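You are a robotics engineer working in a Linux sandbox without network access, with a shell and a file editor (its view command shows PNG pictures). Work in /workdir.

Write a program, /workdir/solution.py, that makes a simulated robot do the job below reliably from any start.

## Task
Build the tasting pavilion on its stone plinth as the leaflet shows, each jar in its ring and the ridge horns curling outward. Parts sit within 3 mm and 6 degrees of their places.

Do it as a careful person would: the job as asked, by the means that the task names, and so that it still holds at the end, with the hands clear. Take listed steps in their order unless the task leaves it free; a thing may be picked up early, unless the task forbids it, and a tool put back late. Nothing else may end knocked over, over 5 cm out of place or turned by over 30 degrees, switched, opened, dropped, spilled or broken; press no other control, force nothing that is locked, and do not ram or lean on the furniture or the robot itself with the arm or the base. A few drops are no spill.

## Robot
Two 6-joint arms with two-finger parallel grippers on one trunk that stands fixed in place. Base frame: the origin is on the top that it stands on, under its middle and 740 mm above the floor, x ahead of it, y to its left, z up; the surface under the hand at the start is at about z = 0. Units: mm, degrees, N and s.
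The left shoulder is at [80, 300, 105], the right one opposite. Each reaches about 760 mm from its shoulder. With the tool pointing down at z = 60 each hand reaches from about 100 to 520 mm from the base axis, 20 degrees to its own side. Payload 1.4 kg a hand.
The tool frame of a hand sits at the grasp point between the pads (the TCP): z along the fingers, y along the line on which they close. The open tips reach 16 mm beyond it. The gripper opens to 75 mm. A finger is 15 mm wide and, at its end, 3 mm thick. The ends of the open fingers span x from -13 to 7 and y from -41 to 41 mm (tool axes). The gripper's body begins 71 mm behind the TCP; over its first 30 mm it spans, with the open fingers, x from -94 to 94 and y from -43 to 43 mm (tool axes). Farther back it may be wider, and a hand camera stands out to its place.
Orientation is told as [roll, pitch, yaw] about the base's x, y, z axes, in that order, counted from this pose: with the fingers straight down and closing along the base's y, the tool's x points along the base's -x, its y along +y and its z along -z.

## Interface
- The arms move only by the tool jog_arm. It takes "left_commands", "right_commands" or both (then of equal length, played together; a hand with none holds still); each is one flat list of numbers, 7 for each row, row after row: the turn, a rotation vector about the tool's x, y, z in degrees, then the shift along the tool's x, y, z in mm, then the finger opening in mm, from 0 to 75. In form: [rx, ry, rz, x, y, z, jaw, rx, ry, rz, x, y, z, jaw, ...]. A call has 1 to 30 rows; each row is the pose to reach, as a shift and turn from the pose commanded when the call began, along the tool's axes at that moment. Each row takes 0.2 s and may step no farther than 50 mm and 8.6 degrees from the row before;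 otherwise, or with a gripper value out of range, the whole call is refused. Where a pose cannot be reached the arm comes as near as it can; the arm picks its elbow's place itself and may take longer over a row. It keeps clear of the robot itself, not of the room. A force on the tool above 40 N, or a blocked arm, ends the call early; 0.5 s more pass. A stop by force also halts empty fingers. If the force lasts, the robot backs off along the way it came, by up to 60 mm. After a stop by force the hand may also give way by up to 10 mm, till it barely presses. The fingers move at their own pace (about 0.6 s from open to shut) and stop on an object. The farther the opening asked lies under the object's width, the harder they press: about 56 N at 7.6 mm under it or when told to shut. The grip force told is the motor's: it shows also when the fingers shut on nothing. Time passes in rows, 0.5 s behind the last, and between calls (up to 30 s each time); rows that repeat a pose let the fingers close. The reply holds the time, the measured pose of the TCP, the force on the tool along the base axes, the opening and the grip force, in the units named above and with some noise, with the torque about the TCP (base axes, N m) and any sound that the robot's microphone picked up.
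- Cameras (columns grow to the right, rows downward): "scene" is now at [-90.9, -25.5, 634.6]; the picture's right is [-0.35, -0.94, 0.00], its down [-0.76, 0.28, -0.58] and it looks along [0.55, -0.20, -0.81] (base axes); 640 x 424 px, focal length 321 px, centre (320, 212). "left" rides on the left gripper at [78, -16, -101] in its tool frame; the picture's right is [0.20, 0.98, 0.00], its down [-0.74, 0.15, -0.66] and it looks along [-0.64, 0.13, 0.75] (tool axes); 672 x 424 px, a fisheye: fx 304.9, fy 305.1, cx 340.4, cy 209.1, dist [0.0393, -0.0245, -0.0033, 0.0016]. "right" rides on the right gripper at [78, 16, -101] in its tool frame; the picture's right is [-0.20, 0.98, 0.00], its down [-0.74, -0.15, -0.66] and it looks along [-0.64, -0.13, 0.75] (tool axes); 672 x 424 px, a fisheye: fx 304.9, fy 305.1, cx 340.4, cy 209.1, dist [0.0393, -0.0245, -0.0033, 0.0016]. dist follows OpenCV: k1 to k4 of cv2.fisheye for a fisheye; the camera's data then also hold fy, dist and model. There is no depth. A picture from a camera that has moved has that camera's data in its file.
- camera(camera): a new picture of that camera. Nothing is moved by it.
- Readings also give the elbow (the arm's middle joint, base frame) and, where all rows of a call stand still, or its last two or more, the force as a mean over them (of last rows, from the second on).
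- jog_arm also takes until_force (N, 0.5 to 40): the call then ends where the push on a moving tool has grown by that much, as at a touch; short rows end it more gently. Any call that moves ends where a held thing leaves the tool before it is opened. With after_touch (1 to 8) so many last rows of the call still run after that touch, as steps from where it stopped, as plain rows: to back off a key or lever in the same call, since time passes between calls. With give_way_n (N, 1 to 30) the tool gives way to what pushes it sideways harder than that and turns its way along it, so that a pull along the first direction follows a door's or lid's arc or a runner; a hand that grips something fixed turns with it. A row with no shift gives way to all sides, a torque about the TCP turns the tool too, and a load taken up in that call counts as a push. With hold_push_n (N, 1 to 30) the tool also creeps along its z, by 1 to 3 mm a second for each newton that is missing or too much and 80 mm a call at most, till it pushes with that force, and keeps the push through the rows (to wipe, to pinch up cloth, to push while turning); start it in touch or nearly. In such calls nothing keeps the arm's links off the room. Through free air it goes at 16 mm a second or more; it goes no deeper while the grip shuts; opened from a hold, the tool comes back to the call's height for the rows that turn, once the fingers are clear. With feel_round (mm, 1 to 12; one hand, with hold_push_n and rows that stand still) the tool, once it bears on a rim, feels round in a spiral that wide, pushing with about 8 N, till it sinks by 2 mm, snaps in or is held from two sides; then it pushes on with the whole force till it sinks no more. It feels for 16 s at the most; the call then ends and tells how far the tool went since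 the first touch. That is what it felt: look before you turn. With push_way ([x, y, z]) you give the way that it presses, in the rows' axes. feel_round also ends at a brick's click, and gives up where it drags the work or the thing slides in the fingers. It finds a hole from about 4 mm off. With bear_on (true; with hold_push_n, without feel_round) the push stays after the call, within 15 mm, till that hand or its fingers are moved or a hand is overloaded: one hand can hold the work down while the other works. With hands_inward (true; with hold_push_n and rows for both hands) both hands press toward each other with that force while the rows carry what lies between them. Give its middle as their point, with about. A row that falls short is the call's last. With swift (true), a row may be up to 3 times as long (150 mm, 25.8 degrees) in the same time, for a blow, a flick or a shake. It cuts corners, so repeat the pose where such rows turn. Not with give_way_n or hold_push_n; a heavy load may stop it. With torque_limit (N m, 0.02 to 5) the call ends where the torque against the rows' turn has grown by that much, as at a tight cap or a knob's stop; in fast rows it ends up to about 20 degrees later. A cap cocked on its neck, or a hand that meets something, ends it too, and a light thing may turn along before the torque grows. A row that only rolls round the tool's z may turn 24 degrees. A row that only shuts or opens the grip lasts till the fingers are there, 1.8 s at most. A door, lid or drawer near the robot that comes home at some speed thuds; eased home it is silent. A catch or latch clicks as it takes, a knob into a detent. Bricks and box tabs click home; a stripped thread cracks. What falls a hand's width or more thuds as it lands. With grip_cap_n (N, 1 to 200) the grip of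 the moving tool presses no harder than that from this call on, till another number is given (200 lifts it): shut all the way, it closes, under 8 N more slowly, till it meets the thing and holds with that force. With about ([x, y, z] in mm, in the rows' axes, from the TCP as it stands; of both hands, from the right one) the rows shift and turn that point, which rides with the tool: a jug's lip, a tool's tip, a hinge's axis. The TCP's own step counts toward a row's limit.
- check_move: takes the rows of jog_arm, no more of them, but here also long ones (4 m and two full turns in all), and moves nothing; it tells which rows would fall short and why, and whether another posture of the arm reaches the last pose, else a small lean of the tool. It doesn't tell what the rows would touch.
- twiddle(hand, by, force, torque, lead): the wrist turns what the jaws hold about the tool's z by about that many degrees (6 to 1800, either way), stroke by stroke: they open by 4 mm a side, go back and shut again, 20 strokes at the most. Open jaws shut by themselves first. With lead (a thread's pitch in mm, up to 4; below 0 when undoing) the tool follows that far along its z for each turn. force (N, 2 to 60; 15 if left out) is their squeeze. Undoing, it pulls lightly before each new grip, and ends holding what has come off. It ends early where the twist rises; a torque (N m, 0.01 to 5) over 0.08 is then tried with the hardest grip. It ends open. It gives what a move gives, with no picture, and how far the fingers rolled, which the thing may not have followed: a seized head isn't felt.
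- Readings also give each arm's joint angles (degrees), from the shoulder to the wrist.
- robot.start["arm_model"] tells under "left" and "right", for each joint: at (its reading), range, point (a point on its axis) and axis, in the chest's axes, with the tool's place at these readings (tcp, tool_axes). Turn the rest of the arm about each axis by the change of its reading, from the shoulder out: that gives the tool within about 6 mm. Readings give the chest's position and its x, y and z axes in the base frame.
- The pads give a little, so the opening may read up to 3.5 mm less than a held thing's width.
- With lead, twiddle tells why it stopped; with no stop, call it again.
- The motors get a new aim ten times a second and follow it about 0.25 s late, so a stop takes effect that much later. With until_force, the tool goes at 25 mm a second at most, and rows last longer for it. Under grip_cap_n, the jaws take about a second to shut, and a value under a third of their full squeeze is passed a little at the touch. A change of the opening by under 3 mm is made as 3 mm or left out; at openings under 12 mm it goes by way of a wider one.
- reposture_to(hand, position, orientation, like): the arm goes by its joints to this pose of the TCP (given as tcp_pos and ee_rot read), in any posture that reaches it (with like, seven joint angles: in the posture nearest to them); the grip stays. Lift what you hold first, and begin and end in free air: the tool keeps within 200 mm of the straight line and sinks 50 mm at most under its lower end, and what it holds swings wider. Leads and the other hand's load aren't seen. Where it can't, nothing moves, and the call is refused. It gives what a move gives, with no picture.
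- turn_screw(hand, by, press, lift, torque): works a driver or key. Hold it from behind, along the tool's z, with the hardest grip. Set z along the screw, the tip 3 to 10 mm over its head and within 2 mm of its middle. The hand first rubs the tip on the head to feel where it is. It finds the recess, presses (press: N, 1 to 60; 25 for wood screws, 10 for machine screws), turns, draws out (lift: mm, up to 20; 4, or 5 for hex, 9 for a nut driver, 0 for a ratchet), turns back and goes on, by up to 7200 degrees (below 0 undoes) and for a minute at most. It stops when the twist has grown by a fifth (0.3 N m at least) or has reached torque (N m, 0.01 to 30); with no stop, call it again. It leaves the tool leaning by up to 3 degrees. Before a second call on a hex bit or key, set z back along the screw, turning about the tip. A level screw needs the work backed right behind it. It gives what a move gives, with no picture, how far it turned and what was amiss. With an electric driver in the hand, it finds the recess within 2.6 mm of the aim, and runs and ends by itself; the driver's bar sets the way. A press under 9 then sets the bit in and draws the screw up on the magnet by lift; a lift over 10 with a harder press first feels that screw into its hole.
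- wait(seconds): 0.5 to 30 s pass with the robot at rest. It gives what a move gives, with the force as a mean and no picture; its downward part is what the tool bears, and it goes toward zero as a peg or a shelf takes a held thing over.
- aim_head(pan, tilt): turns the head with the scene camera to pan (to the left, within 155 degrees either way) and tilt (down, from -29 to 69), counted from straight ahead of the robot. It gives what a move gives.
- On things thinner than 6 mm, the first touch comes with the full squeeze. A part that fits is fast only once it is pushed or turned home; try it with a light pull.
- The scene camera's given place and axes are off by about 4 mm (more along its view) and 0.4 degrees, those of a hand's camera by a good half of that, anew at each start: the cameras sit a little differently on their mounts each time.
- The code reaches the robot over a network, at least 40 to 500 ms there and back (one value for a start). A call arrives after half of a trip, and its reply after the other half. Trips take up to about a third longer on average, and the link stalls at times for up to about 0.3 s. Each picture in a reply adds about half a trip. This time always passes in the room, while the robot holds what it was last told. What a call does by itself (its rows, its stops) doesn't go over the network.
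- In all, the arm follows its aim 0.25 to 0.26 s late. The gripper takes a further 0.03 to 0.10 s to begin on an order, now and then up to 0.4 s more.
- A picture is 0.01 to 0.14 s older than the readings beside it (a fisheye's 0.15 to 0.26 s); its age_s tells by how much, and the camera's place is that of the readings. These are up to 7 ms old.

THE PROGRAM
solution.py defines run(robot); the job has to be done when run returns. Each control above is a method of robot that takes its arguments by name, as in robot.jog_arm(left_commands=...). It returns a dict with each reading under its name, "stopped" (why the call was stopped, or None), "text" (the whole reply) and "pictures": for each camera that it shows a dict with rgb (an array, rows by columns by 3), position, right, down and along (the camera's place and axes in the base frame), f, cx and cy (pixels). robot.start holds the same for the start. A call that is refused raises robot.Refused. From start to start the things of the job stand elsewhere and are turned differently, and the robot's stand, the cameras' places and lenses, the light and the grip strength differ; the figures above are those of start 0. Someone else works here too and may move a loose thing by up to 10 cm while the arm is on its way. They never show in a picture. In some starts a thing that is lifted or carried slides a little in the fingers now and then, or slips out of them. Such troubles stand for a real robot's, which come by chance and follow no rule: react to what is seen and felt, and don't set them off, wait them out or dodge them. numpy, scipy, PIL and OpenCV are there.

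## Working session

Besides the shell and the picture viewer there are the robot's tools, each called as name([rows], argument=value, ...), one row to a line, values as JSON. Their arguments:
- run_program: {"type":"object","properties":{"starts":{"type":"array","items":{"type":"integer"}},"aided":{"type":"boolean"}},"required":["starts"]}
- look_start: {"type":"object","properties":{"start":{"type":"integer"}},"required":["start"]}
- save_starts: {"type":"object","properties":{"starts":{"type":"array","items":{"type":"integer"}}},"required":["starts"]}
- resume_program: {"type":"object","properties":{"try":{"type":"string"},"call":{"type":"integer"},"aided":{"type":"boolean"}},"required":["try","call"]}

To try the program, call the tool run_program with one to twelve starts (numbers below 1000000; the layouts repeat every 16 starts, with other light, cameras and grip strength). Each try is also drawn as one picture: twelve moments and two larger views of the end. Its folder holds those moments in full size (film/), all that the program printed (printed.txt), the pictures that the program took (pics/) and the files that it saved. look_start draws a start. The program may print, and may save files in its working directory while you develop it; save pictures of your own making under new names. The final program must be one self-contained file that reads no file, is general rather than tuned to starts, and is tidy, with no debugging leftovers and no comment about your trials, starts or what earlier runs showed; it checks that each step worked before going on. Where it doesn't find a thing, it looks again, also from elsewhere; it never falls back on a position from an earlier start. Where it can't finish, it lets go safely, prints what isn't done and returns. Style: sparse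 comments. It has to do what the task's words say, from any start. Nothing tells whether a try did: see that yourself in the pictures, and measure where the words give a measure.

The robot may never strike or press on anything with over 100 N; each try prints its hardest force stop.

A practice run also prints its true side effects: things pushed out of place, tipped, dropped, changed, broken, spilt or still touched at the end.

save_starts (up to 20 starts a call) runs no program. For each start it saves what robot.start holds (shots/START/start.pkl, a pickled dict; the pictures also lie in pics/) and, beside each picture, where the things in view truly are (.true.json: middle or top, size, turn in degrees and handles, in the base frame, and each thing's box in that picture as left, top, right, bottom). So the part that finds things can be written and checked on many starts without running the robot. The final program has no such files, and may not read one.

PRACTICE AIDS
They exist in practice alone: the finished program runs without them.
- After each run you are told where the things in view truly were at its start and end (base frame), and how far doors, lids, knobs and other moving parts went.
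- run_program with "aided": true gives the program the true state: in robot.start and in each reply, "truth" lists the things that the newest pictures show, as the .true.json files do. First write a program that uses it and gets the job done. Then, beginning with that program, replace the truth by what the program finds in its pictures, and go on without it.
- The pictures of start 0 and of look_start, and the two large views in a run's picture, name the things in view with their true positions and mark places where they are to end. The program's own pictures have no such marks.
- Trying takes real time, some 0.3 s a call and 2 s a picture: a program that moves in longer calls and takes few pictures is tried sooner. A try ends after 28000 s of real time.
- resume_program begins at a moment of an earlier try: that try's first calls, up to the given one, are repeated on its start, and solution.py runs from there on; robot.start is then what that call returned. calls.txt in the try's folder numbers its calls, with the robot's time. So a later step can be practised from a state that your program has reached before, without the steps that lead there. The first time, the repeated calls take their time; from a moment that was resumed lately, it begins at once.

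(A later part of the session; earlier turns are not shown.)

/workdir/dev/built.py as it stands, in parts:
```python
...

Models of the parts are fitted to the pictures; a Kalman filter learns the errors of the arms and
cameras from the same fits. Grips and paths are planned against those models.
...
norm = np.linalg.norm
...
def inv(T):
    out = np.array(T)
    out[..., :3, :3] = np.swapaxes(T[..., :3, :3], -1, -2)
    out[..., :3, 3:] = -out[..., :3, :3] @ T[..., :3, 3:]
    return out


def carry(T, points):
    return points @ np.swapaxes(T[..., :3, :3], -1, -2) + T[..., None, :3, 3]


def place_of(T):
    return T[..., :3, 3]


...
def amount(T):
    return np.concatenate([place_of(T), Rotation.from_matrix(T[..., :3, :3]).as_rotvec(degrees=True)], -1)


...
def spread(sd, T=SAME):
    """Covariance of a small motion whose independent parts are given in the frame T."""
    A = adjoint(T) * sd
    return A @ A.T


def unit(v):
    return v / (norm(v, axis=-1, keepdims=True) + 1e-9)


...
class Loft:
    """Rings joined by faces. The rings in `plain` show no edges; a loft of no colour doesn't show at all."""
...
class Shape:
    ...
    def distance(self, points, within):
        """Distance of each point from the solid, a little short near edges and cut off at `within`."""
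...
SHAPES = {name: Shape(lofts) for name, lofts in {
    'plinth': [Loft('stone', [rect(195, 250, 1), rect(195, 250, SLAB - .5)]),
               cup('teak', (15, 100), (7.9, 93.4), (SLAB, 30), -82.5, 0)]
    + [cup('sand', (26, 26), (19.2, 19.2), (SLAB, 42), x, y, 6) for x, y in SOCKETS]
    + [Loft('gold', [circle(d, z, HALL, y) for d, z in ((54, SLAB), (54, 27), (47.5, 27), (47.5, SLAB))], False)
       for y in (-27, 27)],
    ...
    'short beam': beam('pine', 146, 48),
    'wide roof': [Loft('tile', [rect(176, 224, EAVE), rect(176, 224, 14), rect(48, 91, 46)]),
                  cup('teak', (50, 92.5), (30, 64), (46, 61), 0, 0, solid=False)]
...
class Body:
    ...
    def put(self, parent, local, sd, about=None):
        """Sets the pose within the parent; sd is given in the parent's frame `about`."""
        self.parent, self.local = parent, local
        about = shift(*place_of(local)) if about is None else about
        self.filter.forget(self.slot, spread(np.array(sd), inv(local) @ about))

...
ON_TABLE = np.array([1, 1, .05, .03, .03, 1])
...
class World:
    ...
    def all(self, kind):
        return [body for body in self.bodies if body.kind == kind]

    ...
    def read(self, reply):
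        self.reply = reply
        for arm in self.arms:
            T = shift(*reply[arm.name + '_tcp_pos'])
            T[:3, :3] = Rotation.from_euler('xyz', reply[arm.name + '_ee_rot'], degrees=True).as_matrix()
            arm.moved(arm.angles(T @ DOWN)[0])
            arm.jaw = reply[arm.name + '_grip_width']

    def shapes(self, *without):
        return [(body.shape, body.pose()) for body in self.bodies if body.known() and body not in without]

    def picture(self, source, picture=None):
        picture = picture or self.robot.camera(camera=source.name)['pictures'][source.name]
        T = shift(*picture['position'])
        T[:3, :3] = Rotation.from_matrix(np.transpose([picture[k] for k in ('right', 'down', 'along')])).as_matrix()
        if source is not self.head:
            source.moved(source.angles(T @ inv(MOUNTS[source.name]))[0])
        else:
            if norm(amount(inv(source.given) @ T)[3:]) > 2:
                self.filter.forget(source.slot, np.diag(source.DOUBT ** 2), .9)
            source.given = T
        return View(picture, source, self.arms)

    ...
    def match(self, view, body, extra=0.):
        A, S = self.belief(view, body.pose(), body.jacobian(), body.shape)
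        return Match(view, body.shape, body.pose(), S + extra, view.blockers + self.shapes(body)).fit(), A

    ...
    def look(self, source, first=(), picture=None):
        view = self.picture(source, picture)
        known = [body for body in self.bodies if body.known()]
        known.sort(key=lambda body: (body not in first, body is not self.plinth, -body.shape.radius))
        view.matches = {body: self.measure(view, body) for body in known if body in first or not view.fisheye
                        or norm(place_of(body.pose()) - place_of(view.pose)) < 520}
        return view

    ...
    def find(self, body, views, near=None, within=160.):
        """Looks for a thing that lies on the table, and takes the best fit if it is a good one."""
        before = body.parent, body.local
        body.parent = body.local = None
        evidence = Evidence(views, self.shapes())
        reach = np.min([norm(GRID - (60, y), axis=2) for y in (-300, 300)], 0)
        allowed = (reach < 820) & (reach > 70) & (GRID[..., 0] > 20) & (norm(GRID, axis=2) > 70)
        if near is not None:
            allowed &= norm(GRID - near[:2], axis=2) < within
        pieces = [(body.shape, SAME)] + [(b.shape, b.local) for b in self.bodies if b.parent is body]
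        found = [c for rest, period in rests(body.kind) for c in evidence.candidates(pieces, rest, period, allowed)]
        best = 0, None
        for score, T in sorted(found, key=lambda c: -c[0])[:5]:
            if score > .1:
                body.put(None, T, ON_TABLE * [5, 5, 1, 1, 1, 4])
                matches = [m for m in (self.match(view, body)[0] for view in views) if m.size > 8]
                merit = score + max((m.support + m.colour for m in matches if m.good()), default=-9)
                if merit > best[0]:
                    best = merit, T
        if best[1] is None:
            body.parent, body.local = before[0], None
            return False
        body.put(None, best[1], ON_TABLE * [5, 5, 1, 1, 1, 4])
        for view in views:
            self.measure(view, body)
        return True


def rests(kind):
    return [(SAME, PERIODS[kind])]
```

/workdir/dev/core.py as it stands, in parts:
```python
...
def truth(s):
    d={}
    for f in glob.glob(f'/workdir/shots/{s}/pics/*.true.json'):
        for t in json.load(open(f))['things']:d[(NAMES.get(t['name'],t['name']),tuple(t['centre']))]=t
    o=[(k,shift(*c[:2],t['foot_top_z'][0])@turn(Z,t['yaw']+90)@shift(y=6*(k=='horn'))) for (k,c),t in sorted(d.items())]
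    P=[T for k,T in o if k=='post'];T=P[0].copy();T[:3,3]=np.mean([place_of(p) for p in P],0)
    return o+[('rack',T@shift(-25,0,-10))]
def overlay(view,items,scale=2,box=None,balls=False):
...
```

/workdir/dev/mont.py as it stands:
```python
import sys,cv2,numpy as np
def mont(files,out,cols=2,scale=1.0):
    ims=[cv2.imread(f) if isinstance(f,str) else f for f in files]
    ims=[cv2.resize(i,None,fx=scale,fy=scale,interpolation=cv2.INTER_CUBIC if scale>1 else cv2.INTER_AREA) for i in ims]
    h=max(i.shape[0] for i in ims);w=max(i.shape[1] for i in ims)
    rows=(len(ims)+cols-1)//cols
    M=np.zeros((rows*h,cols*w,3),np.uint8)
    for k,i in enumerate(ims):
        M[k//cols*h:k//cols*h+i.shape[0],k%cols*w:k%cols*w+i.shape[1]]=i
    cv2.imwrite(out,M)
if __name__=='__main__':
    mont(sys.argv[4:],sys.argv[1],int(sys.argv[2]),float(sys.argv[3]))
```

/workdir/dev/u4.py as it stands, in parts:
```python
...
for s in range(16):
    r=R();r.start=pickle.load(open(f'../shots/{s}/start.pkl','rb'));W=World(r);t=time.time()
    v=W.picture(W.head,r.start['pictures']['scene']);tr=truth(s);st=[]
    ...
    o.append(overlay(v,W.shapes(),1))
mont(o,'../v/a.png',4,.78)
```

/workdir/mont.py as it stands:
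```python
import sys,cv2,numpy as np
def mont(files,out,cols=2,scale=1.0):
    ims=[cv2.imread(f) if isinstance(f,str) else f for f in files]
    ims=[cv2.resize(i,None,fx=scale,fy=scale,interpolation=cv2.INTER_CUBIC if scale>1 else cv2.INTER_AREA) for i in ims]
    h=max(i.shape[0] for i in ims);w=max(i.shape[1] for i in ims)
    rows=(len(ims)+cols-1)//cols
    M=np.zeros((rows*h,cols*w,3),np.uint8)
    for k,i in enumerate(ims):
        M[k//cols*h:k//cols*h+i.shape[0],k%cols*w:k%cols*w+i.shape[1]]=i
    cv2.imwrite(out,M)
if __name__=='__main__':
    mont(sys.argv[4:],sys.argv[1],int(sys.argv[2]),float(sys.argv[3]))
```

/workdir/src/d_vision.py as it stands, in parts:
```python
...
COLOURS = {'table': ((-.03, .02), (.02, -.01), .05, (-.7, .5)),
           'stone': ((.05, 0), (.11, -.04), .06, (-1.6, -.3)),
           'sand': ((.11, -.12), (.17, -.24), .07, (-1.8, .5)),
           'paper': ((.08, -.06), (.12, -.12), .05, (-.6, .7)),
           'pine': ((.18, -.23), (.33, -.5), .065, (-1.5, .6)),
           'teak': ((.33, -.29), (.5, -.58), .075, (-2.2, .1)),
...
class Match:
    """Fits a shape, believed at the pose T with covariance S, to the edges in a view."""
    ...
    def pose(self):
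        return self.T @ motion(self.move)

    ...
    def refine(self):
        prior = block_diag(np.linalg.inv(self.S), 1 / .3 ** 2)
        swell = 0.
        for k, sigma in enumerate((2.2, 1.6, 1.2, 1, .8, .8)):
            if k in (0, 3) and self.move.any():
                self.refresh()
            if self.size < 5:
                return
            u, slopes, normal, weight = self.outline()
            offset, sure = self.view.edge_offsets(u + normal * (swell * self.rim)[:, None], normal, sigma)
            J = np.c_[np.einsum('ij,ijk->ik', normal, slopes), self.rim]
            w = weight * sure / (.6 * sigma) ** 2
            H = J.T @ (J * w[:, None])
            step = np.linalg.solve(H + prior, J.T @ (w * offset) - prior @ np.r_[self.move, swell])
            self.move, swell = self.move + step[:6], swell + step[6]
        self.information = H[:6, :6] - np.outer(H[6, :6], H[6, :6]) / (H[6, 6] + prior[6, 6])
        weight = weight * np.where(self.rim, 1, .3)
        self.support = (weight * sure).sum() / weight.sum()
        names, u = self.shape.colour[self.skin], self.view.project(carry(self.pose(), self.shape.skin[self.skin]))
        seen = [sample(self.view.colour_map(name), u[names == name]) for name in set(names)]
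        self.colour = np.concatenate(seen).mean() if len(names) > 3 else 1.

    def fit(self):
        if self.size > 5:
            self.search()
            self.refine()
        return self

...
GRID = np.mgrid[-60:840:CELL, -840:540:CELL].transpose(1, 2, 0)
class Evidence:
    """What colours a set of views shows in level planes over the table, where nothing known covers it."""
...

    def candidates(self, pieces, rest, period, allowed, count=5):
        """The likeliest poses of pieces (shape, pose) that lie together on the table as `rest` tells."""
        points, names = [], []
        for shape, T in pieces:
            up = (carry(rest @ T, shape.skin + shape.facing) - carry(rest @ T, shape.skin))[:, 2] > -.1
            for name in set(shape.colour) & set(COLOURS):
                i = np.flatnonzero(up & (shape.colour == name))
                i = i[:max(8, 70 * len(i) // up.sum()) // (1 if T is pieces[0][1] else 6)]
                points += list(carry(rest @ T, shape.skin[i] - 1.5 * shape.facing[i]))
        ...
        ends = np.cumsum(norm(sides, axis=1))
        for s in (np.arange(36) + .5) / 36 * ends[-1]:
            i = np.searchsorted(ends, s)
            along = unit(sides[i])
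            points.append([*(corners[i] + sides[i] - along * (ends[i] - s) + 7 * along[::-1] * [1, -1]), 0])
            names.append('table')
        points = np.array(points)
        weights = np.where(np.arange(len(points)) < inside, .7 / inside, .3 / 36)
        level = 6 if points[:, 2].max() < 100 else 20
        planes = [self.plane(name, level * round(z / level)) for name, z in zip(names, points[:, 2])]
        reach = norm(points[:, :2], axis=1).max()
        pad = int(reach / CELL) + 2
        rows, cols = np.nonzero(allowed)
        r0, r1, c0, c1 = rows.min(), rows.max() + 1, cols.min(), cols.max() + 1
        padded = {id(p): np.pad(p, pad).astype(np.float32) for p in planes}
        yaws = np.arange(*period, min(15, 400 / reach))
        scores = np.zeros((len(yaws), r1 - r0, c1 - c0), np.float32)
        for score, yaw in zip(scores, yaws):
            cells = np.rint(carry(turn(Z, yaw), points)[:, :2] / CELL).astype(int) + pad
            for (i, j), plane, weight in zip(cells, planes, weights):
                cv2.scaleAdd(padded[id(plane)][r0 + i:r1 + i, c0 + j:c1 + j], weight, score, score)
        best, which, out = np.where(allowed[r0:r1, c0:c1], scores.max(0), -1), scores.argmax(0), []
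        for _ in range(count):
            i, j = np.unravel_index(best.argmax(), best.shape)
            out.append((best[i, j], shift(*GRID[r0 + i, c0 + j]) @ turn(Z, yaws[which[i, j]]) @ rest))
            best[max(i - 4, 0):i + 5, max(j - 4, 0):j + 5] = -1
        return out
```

View /workdir/v/a.png

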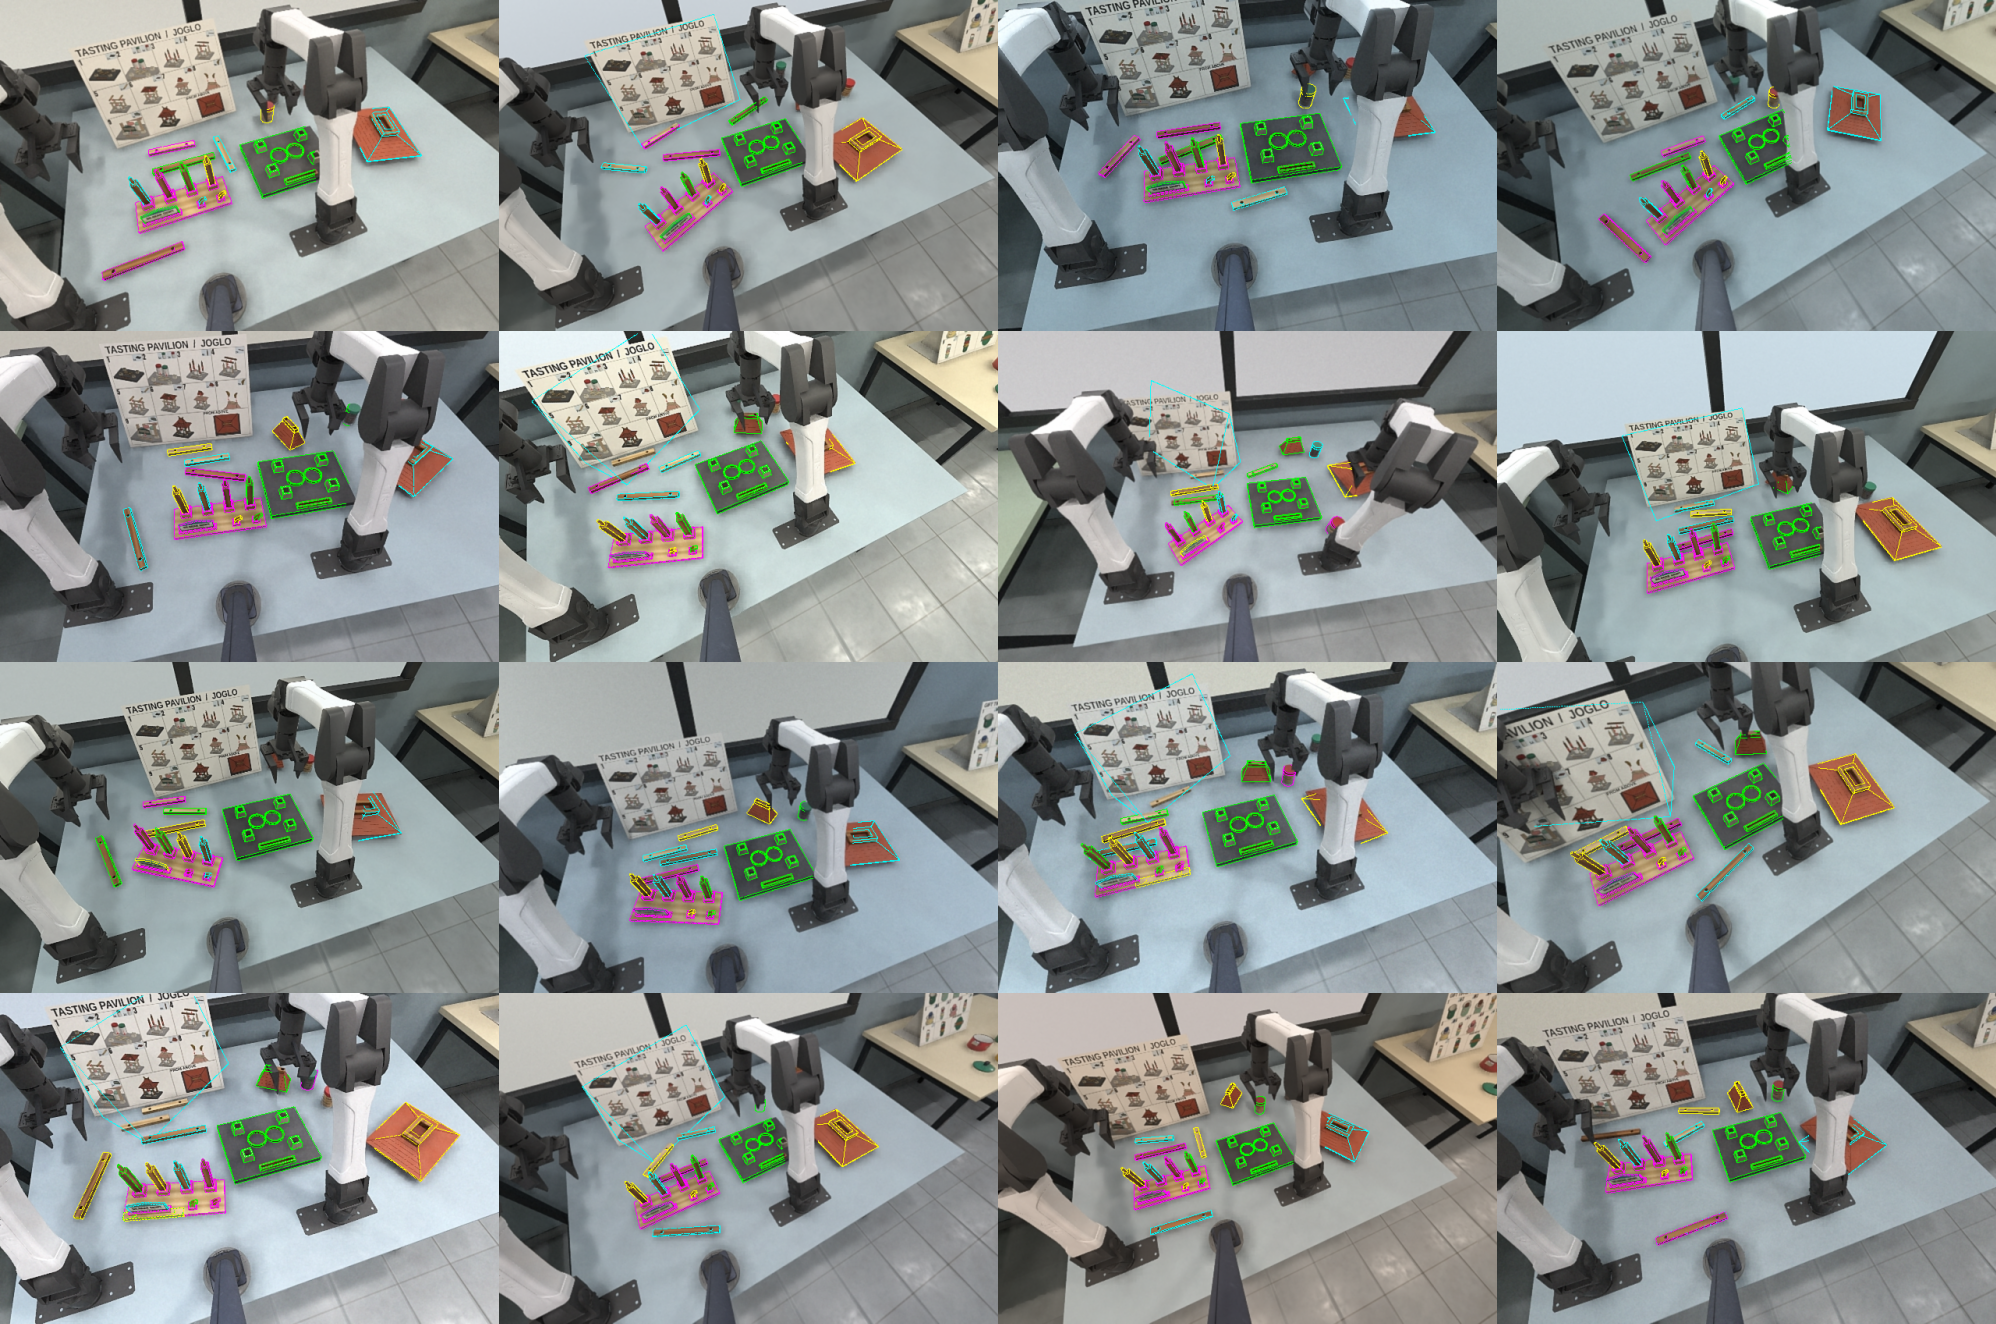

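```bash
cd /workdir/src
python - <<'E'
s=open('d_vision.py').read()
a=s.index("    def candidates(self");b=s.index("        level = 6 if")
s=s[:a]+'''    def candidates(self, marks, period, allowed, count=5):
        """The likeliest places and turns of a pattern of marks (point, colour, weight) on the table."""
        points, names, weights = (np.array(column) for column in zip(*marks))
'''+s[b:]
s=s.replace("yaws[which[i, j]]) @ rest))","yaws[which[i, j]])))")
s=s.replace("level = 6 if points[:, 2].max() < 100 else 20","level = 6 if points[:, 2].max() < 80 else 10")
s=s.replace("w = weight * sure / (.6 * sigma) ** 2","w = weight * sure / (.5 * sigma) ** 2 / (1 + self.size / 50)")
s+='''def pattern(pieces):
    """Marks for shapes that lie together on the table: their colours, and bare table all around."""
    inside = []
    for k, (shape, T) in enumerate(pieces):
        up = shape.facing @ T[2, :3] > -.1
        for name in sorted(set(shape.colour) & set(COLOURS)):
            i = np.flatnonzero(up & (shape.colour == name))
            i = i[:max(8, 70 * len(i) // up.sum()) // (6 if k else 1)]
            inside += [(p, name) for p in carry(T, shape.skin[i] - 1.5 * shape.facing[i])]
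    hull = ConvexHull(carry(pieces[0][1], pieces[0][0].corners)[:, :2])
    corners = hull.points[hull.vertices]
    sides = np.roll(corners, -1, 0) - corners
    ends = np.cumsum(norm(sides, axis=1))
    marks = [(p, name, .7 / len(inside)) for p, name in inside]
    for s in (np.arange(36) + .5) / 36 * ends[-1]:
        i = np.searchsorted(ends, s)
        along = unit(sides[i])
        marks.append(((*(corners[i] + sides[i] - along * (ends[i] - s) + 7 * along[::-1] * [1, -1]), 0), 'table', .3 / 36))
    return marks


def leaflet_pattern():
    """The sheet's blank margin, with no paper beside it and bare table before it."""
    foot, top = SHAPES['leaflet'].corners[:2] * [1, 0, 1]
    marks = []
    for y in np.linspace(-200, 200, 15):
        marks += [(foot + (top - foot) * 10 / 265 + (0, y, 0), 'paper', 1), (foot + (-10, y, 0), 'table', 1)]
    for z, side in itertools.product(range(20, 240, 30), (-1, 1)):
        p = foot + (top - foot) * z / 265
        marks += [(p + (0, side * 204, 0), 'paper', 1), (p + (0, side * 220, 0), 'paper', -1)]
    return [(p, name, weight / len(marks)) for p, name, weight in marks]


'''
open('d_vision.py','w').write(s)
s=open('e_world.py').read()
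a=s.index("        found = [c for");b=s.index("                body.put(None, T, ON")
s=s[:a]+'''        found = []
        for rest, period in rests(body.kind):
            marks = leaflet_pattern() if body is self.leaflet else pattern([(s, rest @ T) for s, T in pieces])
            found += [(score, T @ rest) for score, T in evidence.candidates(marks, period, allowed)]
        best = 0, None
        for score, T in sorted(found, key=lambda c: -c[0])[:5]:
            if score > .2 and self.gap(carry(T, body.shape.cloud), 5., [body]).min() > -4:
'''+s[b:]
s=s.replace('''    def picture(self, source''','''    def gap(self, points, within, without=()):
        """Distance of each point from the nearest thing."""
        out = np.array(np.broadcast_to(within, len(points)), float)
        for shape, T in self.shapes(*without):
            near = np.flatnonzero(abs(points - carry(T, shape.middle[None])).max(1) < shape.radius + out)
            if len(near):
                out[near] = shape.distance(carry(inv(T), points[near]), out[near])
        return out

    def picture(self, source''')
s=s.replace("        matches = [m for m in (self.match(view, body)[0] for view in views) if m.size > 8]","        matches = [self.match(view, body)[0] for view in views]")
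s=s.replace("                if merit > best[0]:\n                    best = merit, T\n","                if merit > best[0]:\n                    best = merit, T\n                body.local = None\n")
open('e_world.py','w').write(s)
E
cd ../dev; cat > u5.py <<'E'
from core import *
from scipy.optimize import minimize
import built
class R:pass
V=[]
for s in (0,4,5,6,7,8,9,10,11,13,14):
    r=R();r.start=pickle.load(open(f'../shots/{s}/start.pkl','rb'));W=World(r)
    v=W.picture(W.head,r.start['pictures']['scene']);used=[]
    for k,T in truth(s):
        b=[b for b in W.all(k) if b not in used][0];used.append(b)
        if not b.parent and k not in('leaflet','wide roof'):b.put(None,T,ON_TABLE*.4)
    v=W.look(W.head,picture=r.start['pictures']['scene']);e0=W.head.error.copy()
    ev=Evidence([v],W.shapes());c=ev.candidates(leaflet_pattern(),(-60,60),GRID[...,0]>300,1)[0]
    print(s,e0,round(c[0],2),amount(c[1]));V.append((v,c[1],W.shapes()))
def sh(p):return Shape([Loft('paper',[[(-96.5,y,p[0]),(p[1],y,p[2]),(96.5,y,0)] for y in(-p[3],p[3])])],6)
for p in([0,48,265,210],[0,30,265,210],[0,30,265,205],[2,38,265,210],[0,20,265,210],[0,60,265,210]):
    S=sh(p);M=[Match(v,S,T,spread(ON_TABLE*[5,5,1,1,1,3]),v.blockers+o).fit() for v,T,o in V];print(p,np.array([m.support for m in M]),place_of(M[3].pose()),place_of(M[8].pose()))
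S=sh([0,38,265,210]);mont([overlay(v,[(S,Match(v,S,T,spread(ON_TABLE*[5,5,1,1,1,3]),v.blockers+o).fit().pose())],2,box=(60,0,380,240)) for v,T,o in V[:6]],'../v/a.png',3,1)
E
python u5.py
```

```text
0 [ 3.49  6.41 -1.16 -0.04 -0.28 -0.05] 0.99 [651.     0.     0.     0.     0.     2.69]
4 [ 0.32 -0.3   5.82  0.23 -0.22  0.35] 0.99 [648.    75.     0.     0.     0.    -4.08]
5 [ 1.12  0.71 -0.57 -0.82  0.09 -0.3 ] 0.91 [666.    72.     0.     0.     0.    -0.69]
6 [ 0.39  0.36 -1.02 -0.29 -0.09 -0.22] 0.68 [621. 168.   0.   0.   0.   1.]
7 [-0.43  0.1   0.44  0.61 -0.26 -0.14] 0.99 [663.   -30.     0.     0.     0.    -2.39]
8 [ 5.06  3.04  0.96 -0.13  0.15 -0.12] 0.99 [648. -54.   0.   0.   0.   1.]
9 [ 1.93 -0.09  2.29 -0.25  0.   -0.05] 1.0 [600.    45.     0.     0.     0.     2.69]
10 [ 2.38  4.48 -2.62 -0.63  0.3   0.27] 0.98 [660.    69.     0.     0.     0.    -0.69]
11 [ 3.01  0.07  1.55 -0.27  0.12  0.06] 0.82 [486.   135.     0.     0.     0.    -0.69]
13 [ 1.37  0.78 -2.51  0.33 -0.27  0.3 ] 1.0 [657.   -45.     0.     0.     0.    -0.69]
14 [ 0.49  2.26  2.81 -0.14  0.21 -0.2 ] 0.75 [609.   117.     0.     0.     0.    -0.69]
[0, 48, 265, 210] [0.7  0.77 0.74 0.73 0.72 0.71 0.66 0.65 0.73 0.62 0.69] [616.24 163.1   -0.  ] [491.26 131.99   0.  ]
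[0, 30, 265, 210] [0.71 0.7  0.71 0.73 0.73 0.72 0.71 0.71 0.73 0.71 0.71] [623.94 167.85   0.  ] [505.67 133.26   0.01]
[0, 30, 265, 205] [0.69 0.71 0.7  0.74 0.73 0.73 0.7  0.71 0.6  0.67 0.7 ] [624.04 163.2    0.  ] [496.13 128.25   0.  ]
[2, 38, 265, 210] [0.72 0.72 0.72 0.73 0.75 0.74 0.73 0.72 0.76 0.72 0.72] [619.56 166.39  -0.  ] [500.93 131.79   0.  ]
[0, 20, 265, 210] [0.65 0.65 0.7  0.69 0.69 0.68 0.66 0.66 0.65 0.66 0.67] [623.29 167.74   0.  ] [489.68 132.57   0.  ]
[0, 60, 265, 210] [0.63 0.69 0.71 0.63 0.73 0.67 0.64 0.55 0.78 0.66 0.57] [615.93 162.74  -0.  ] [485.45 128.91  -0.01]
```

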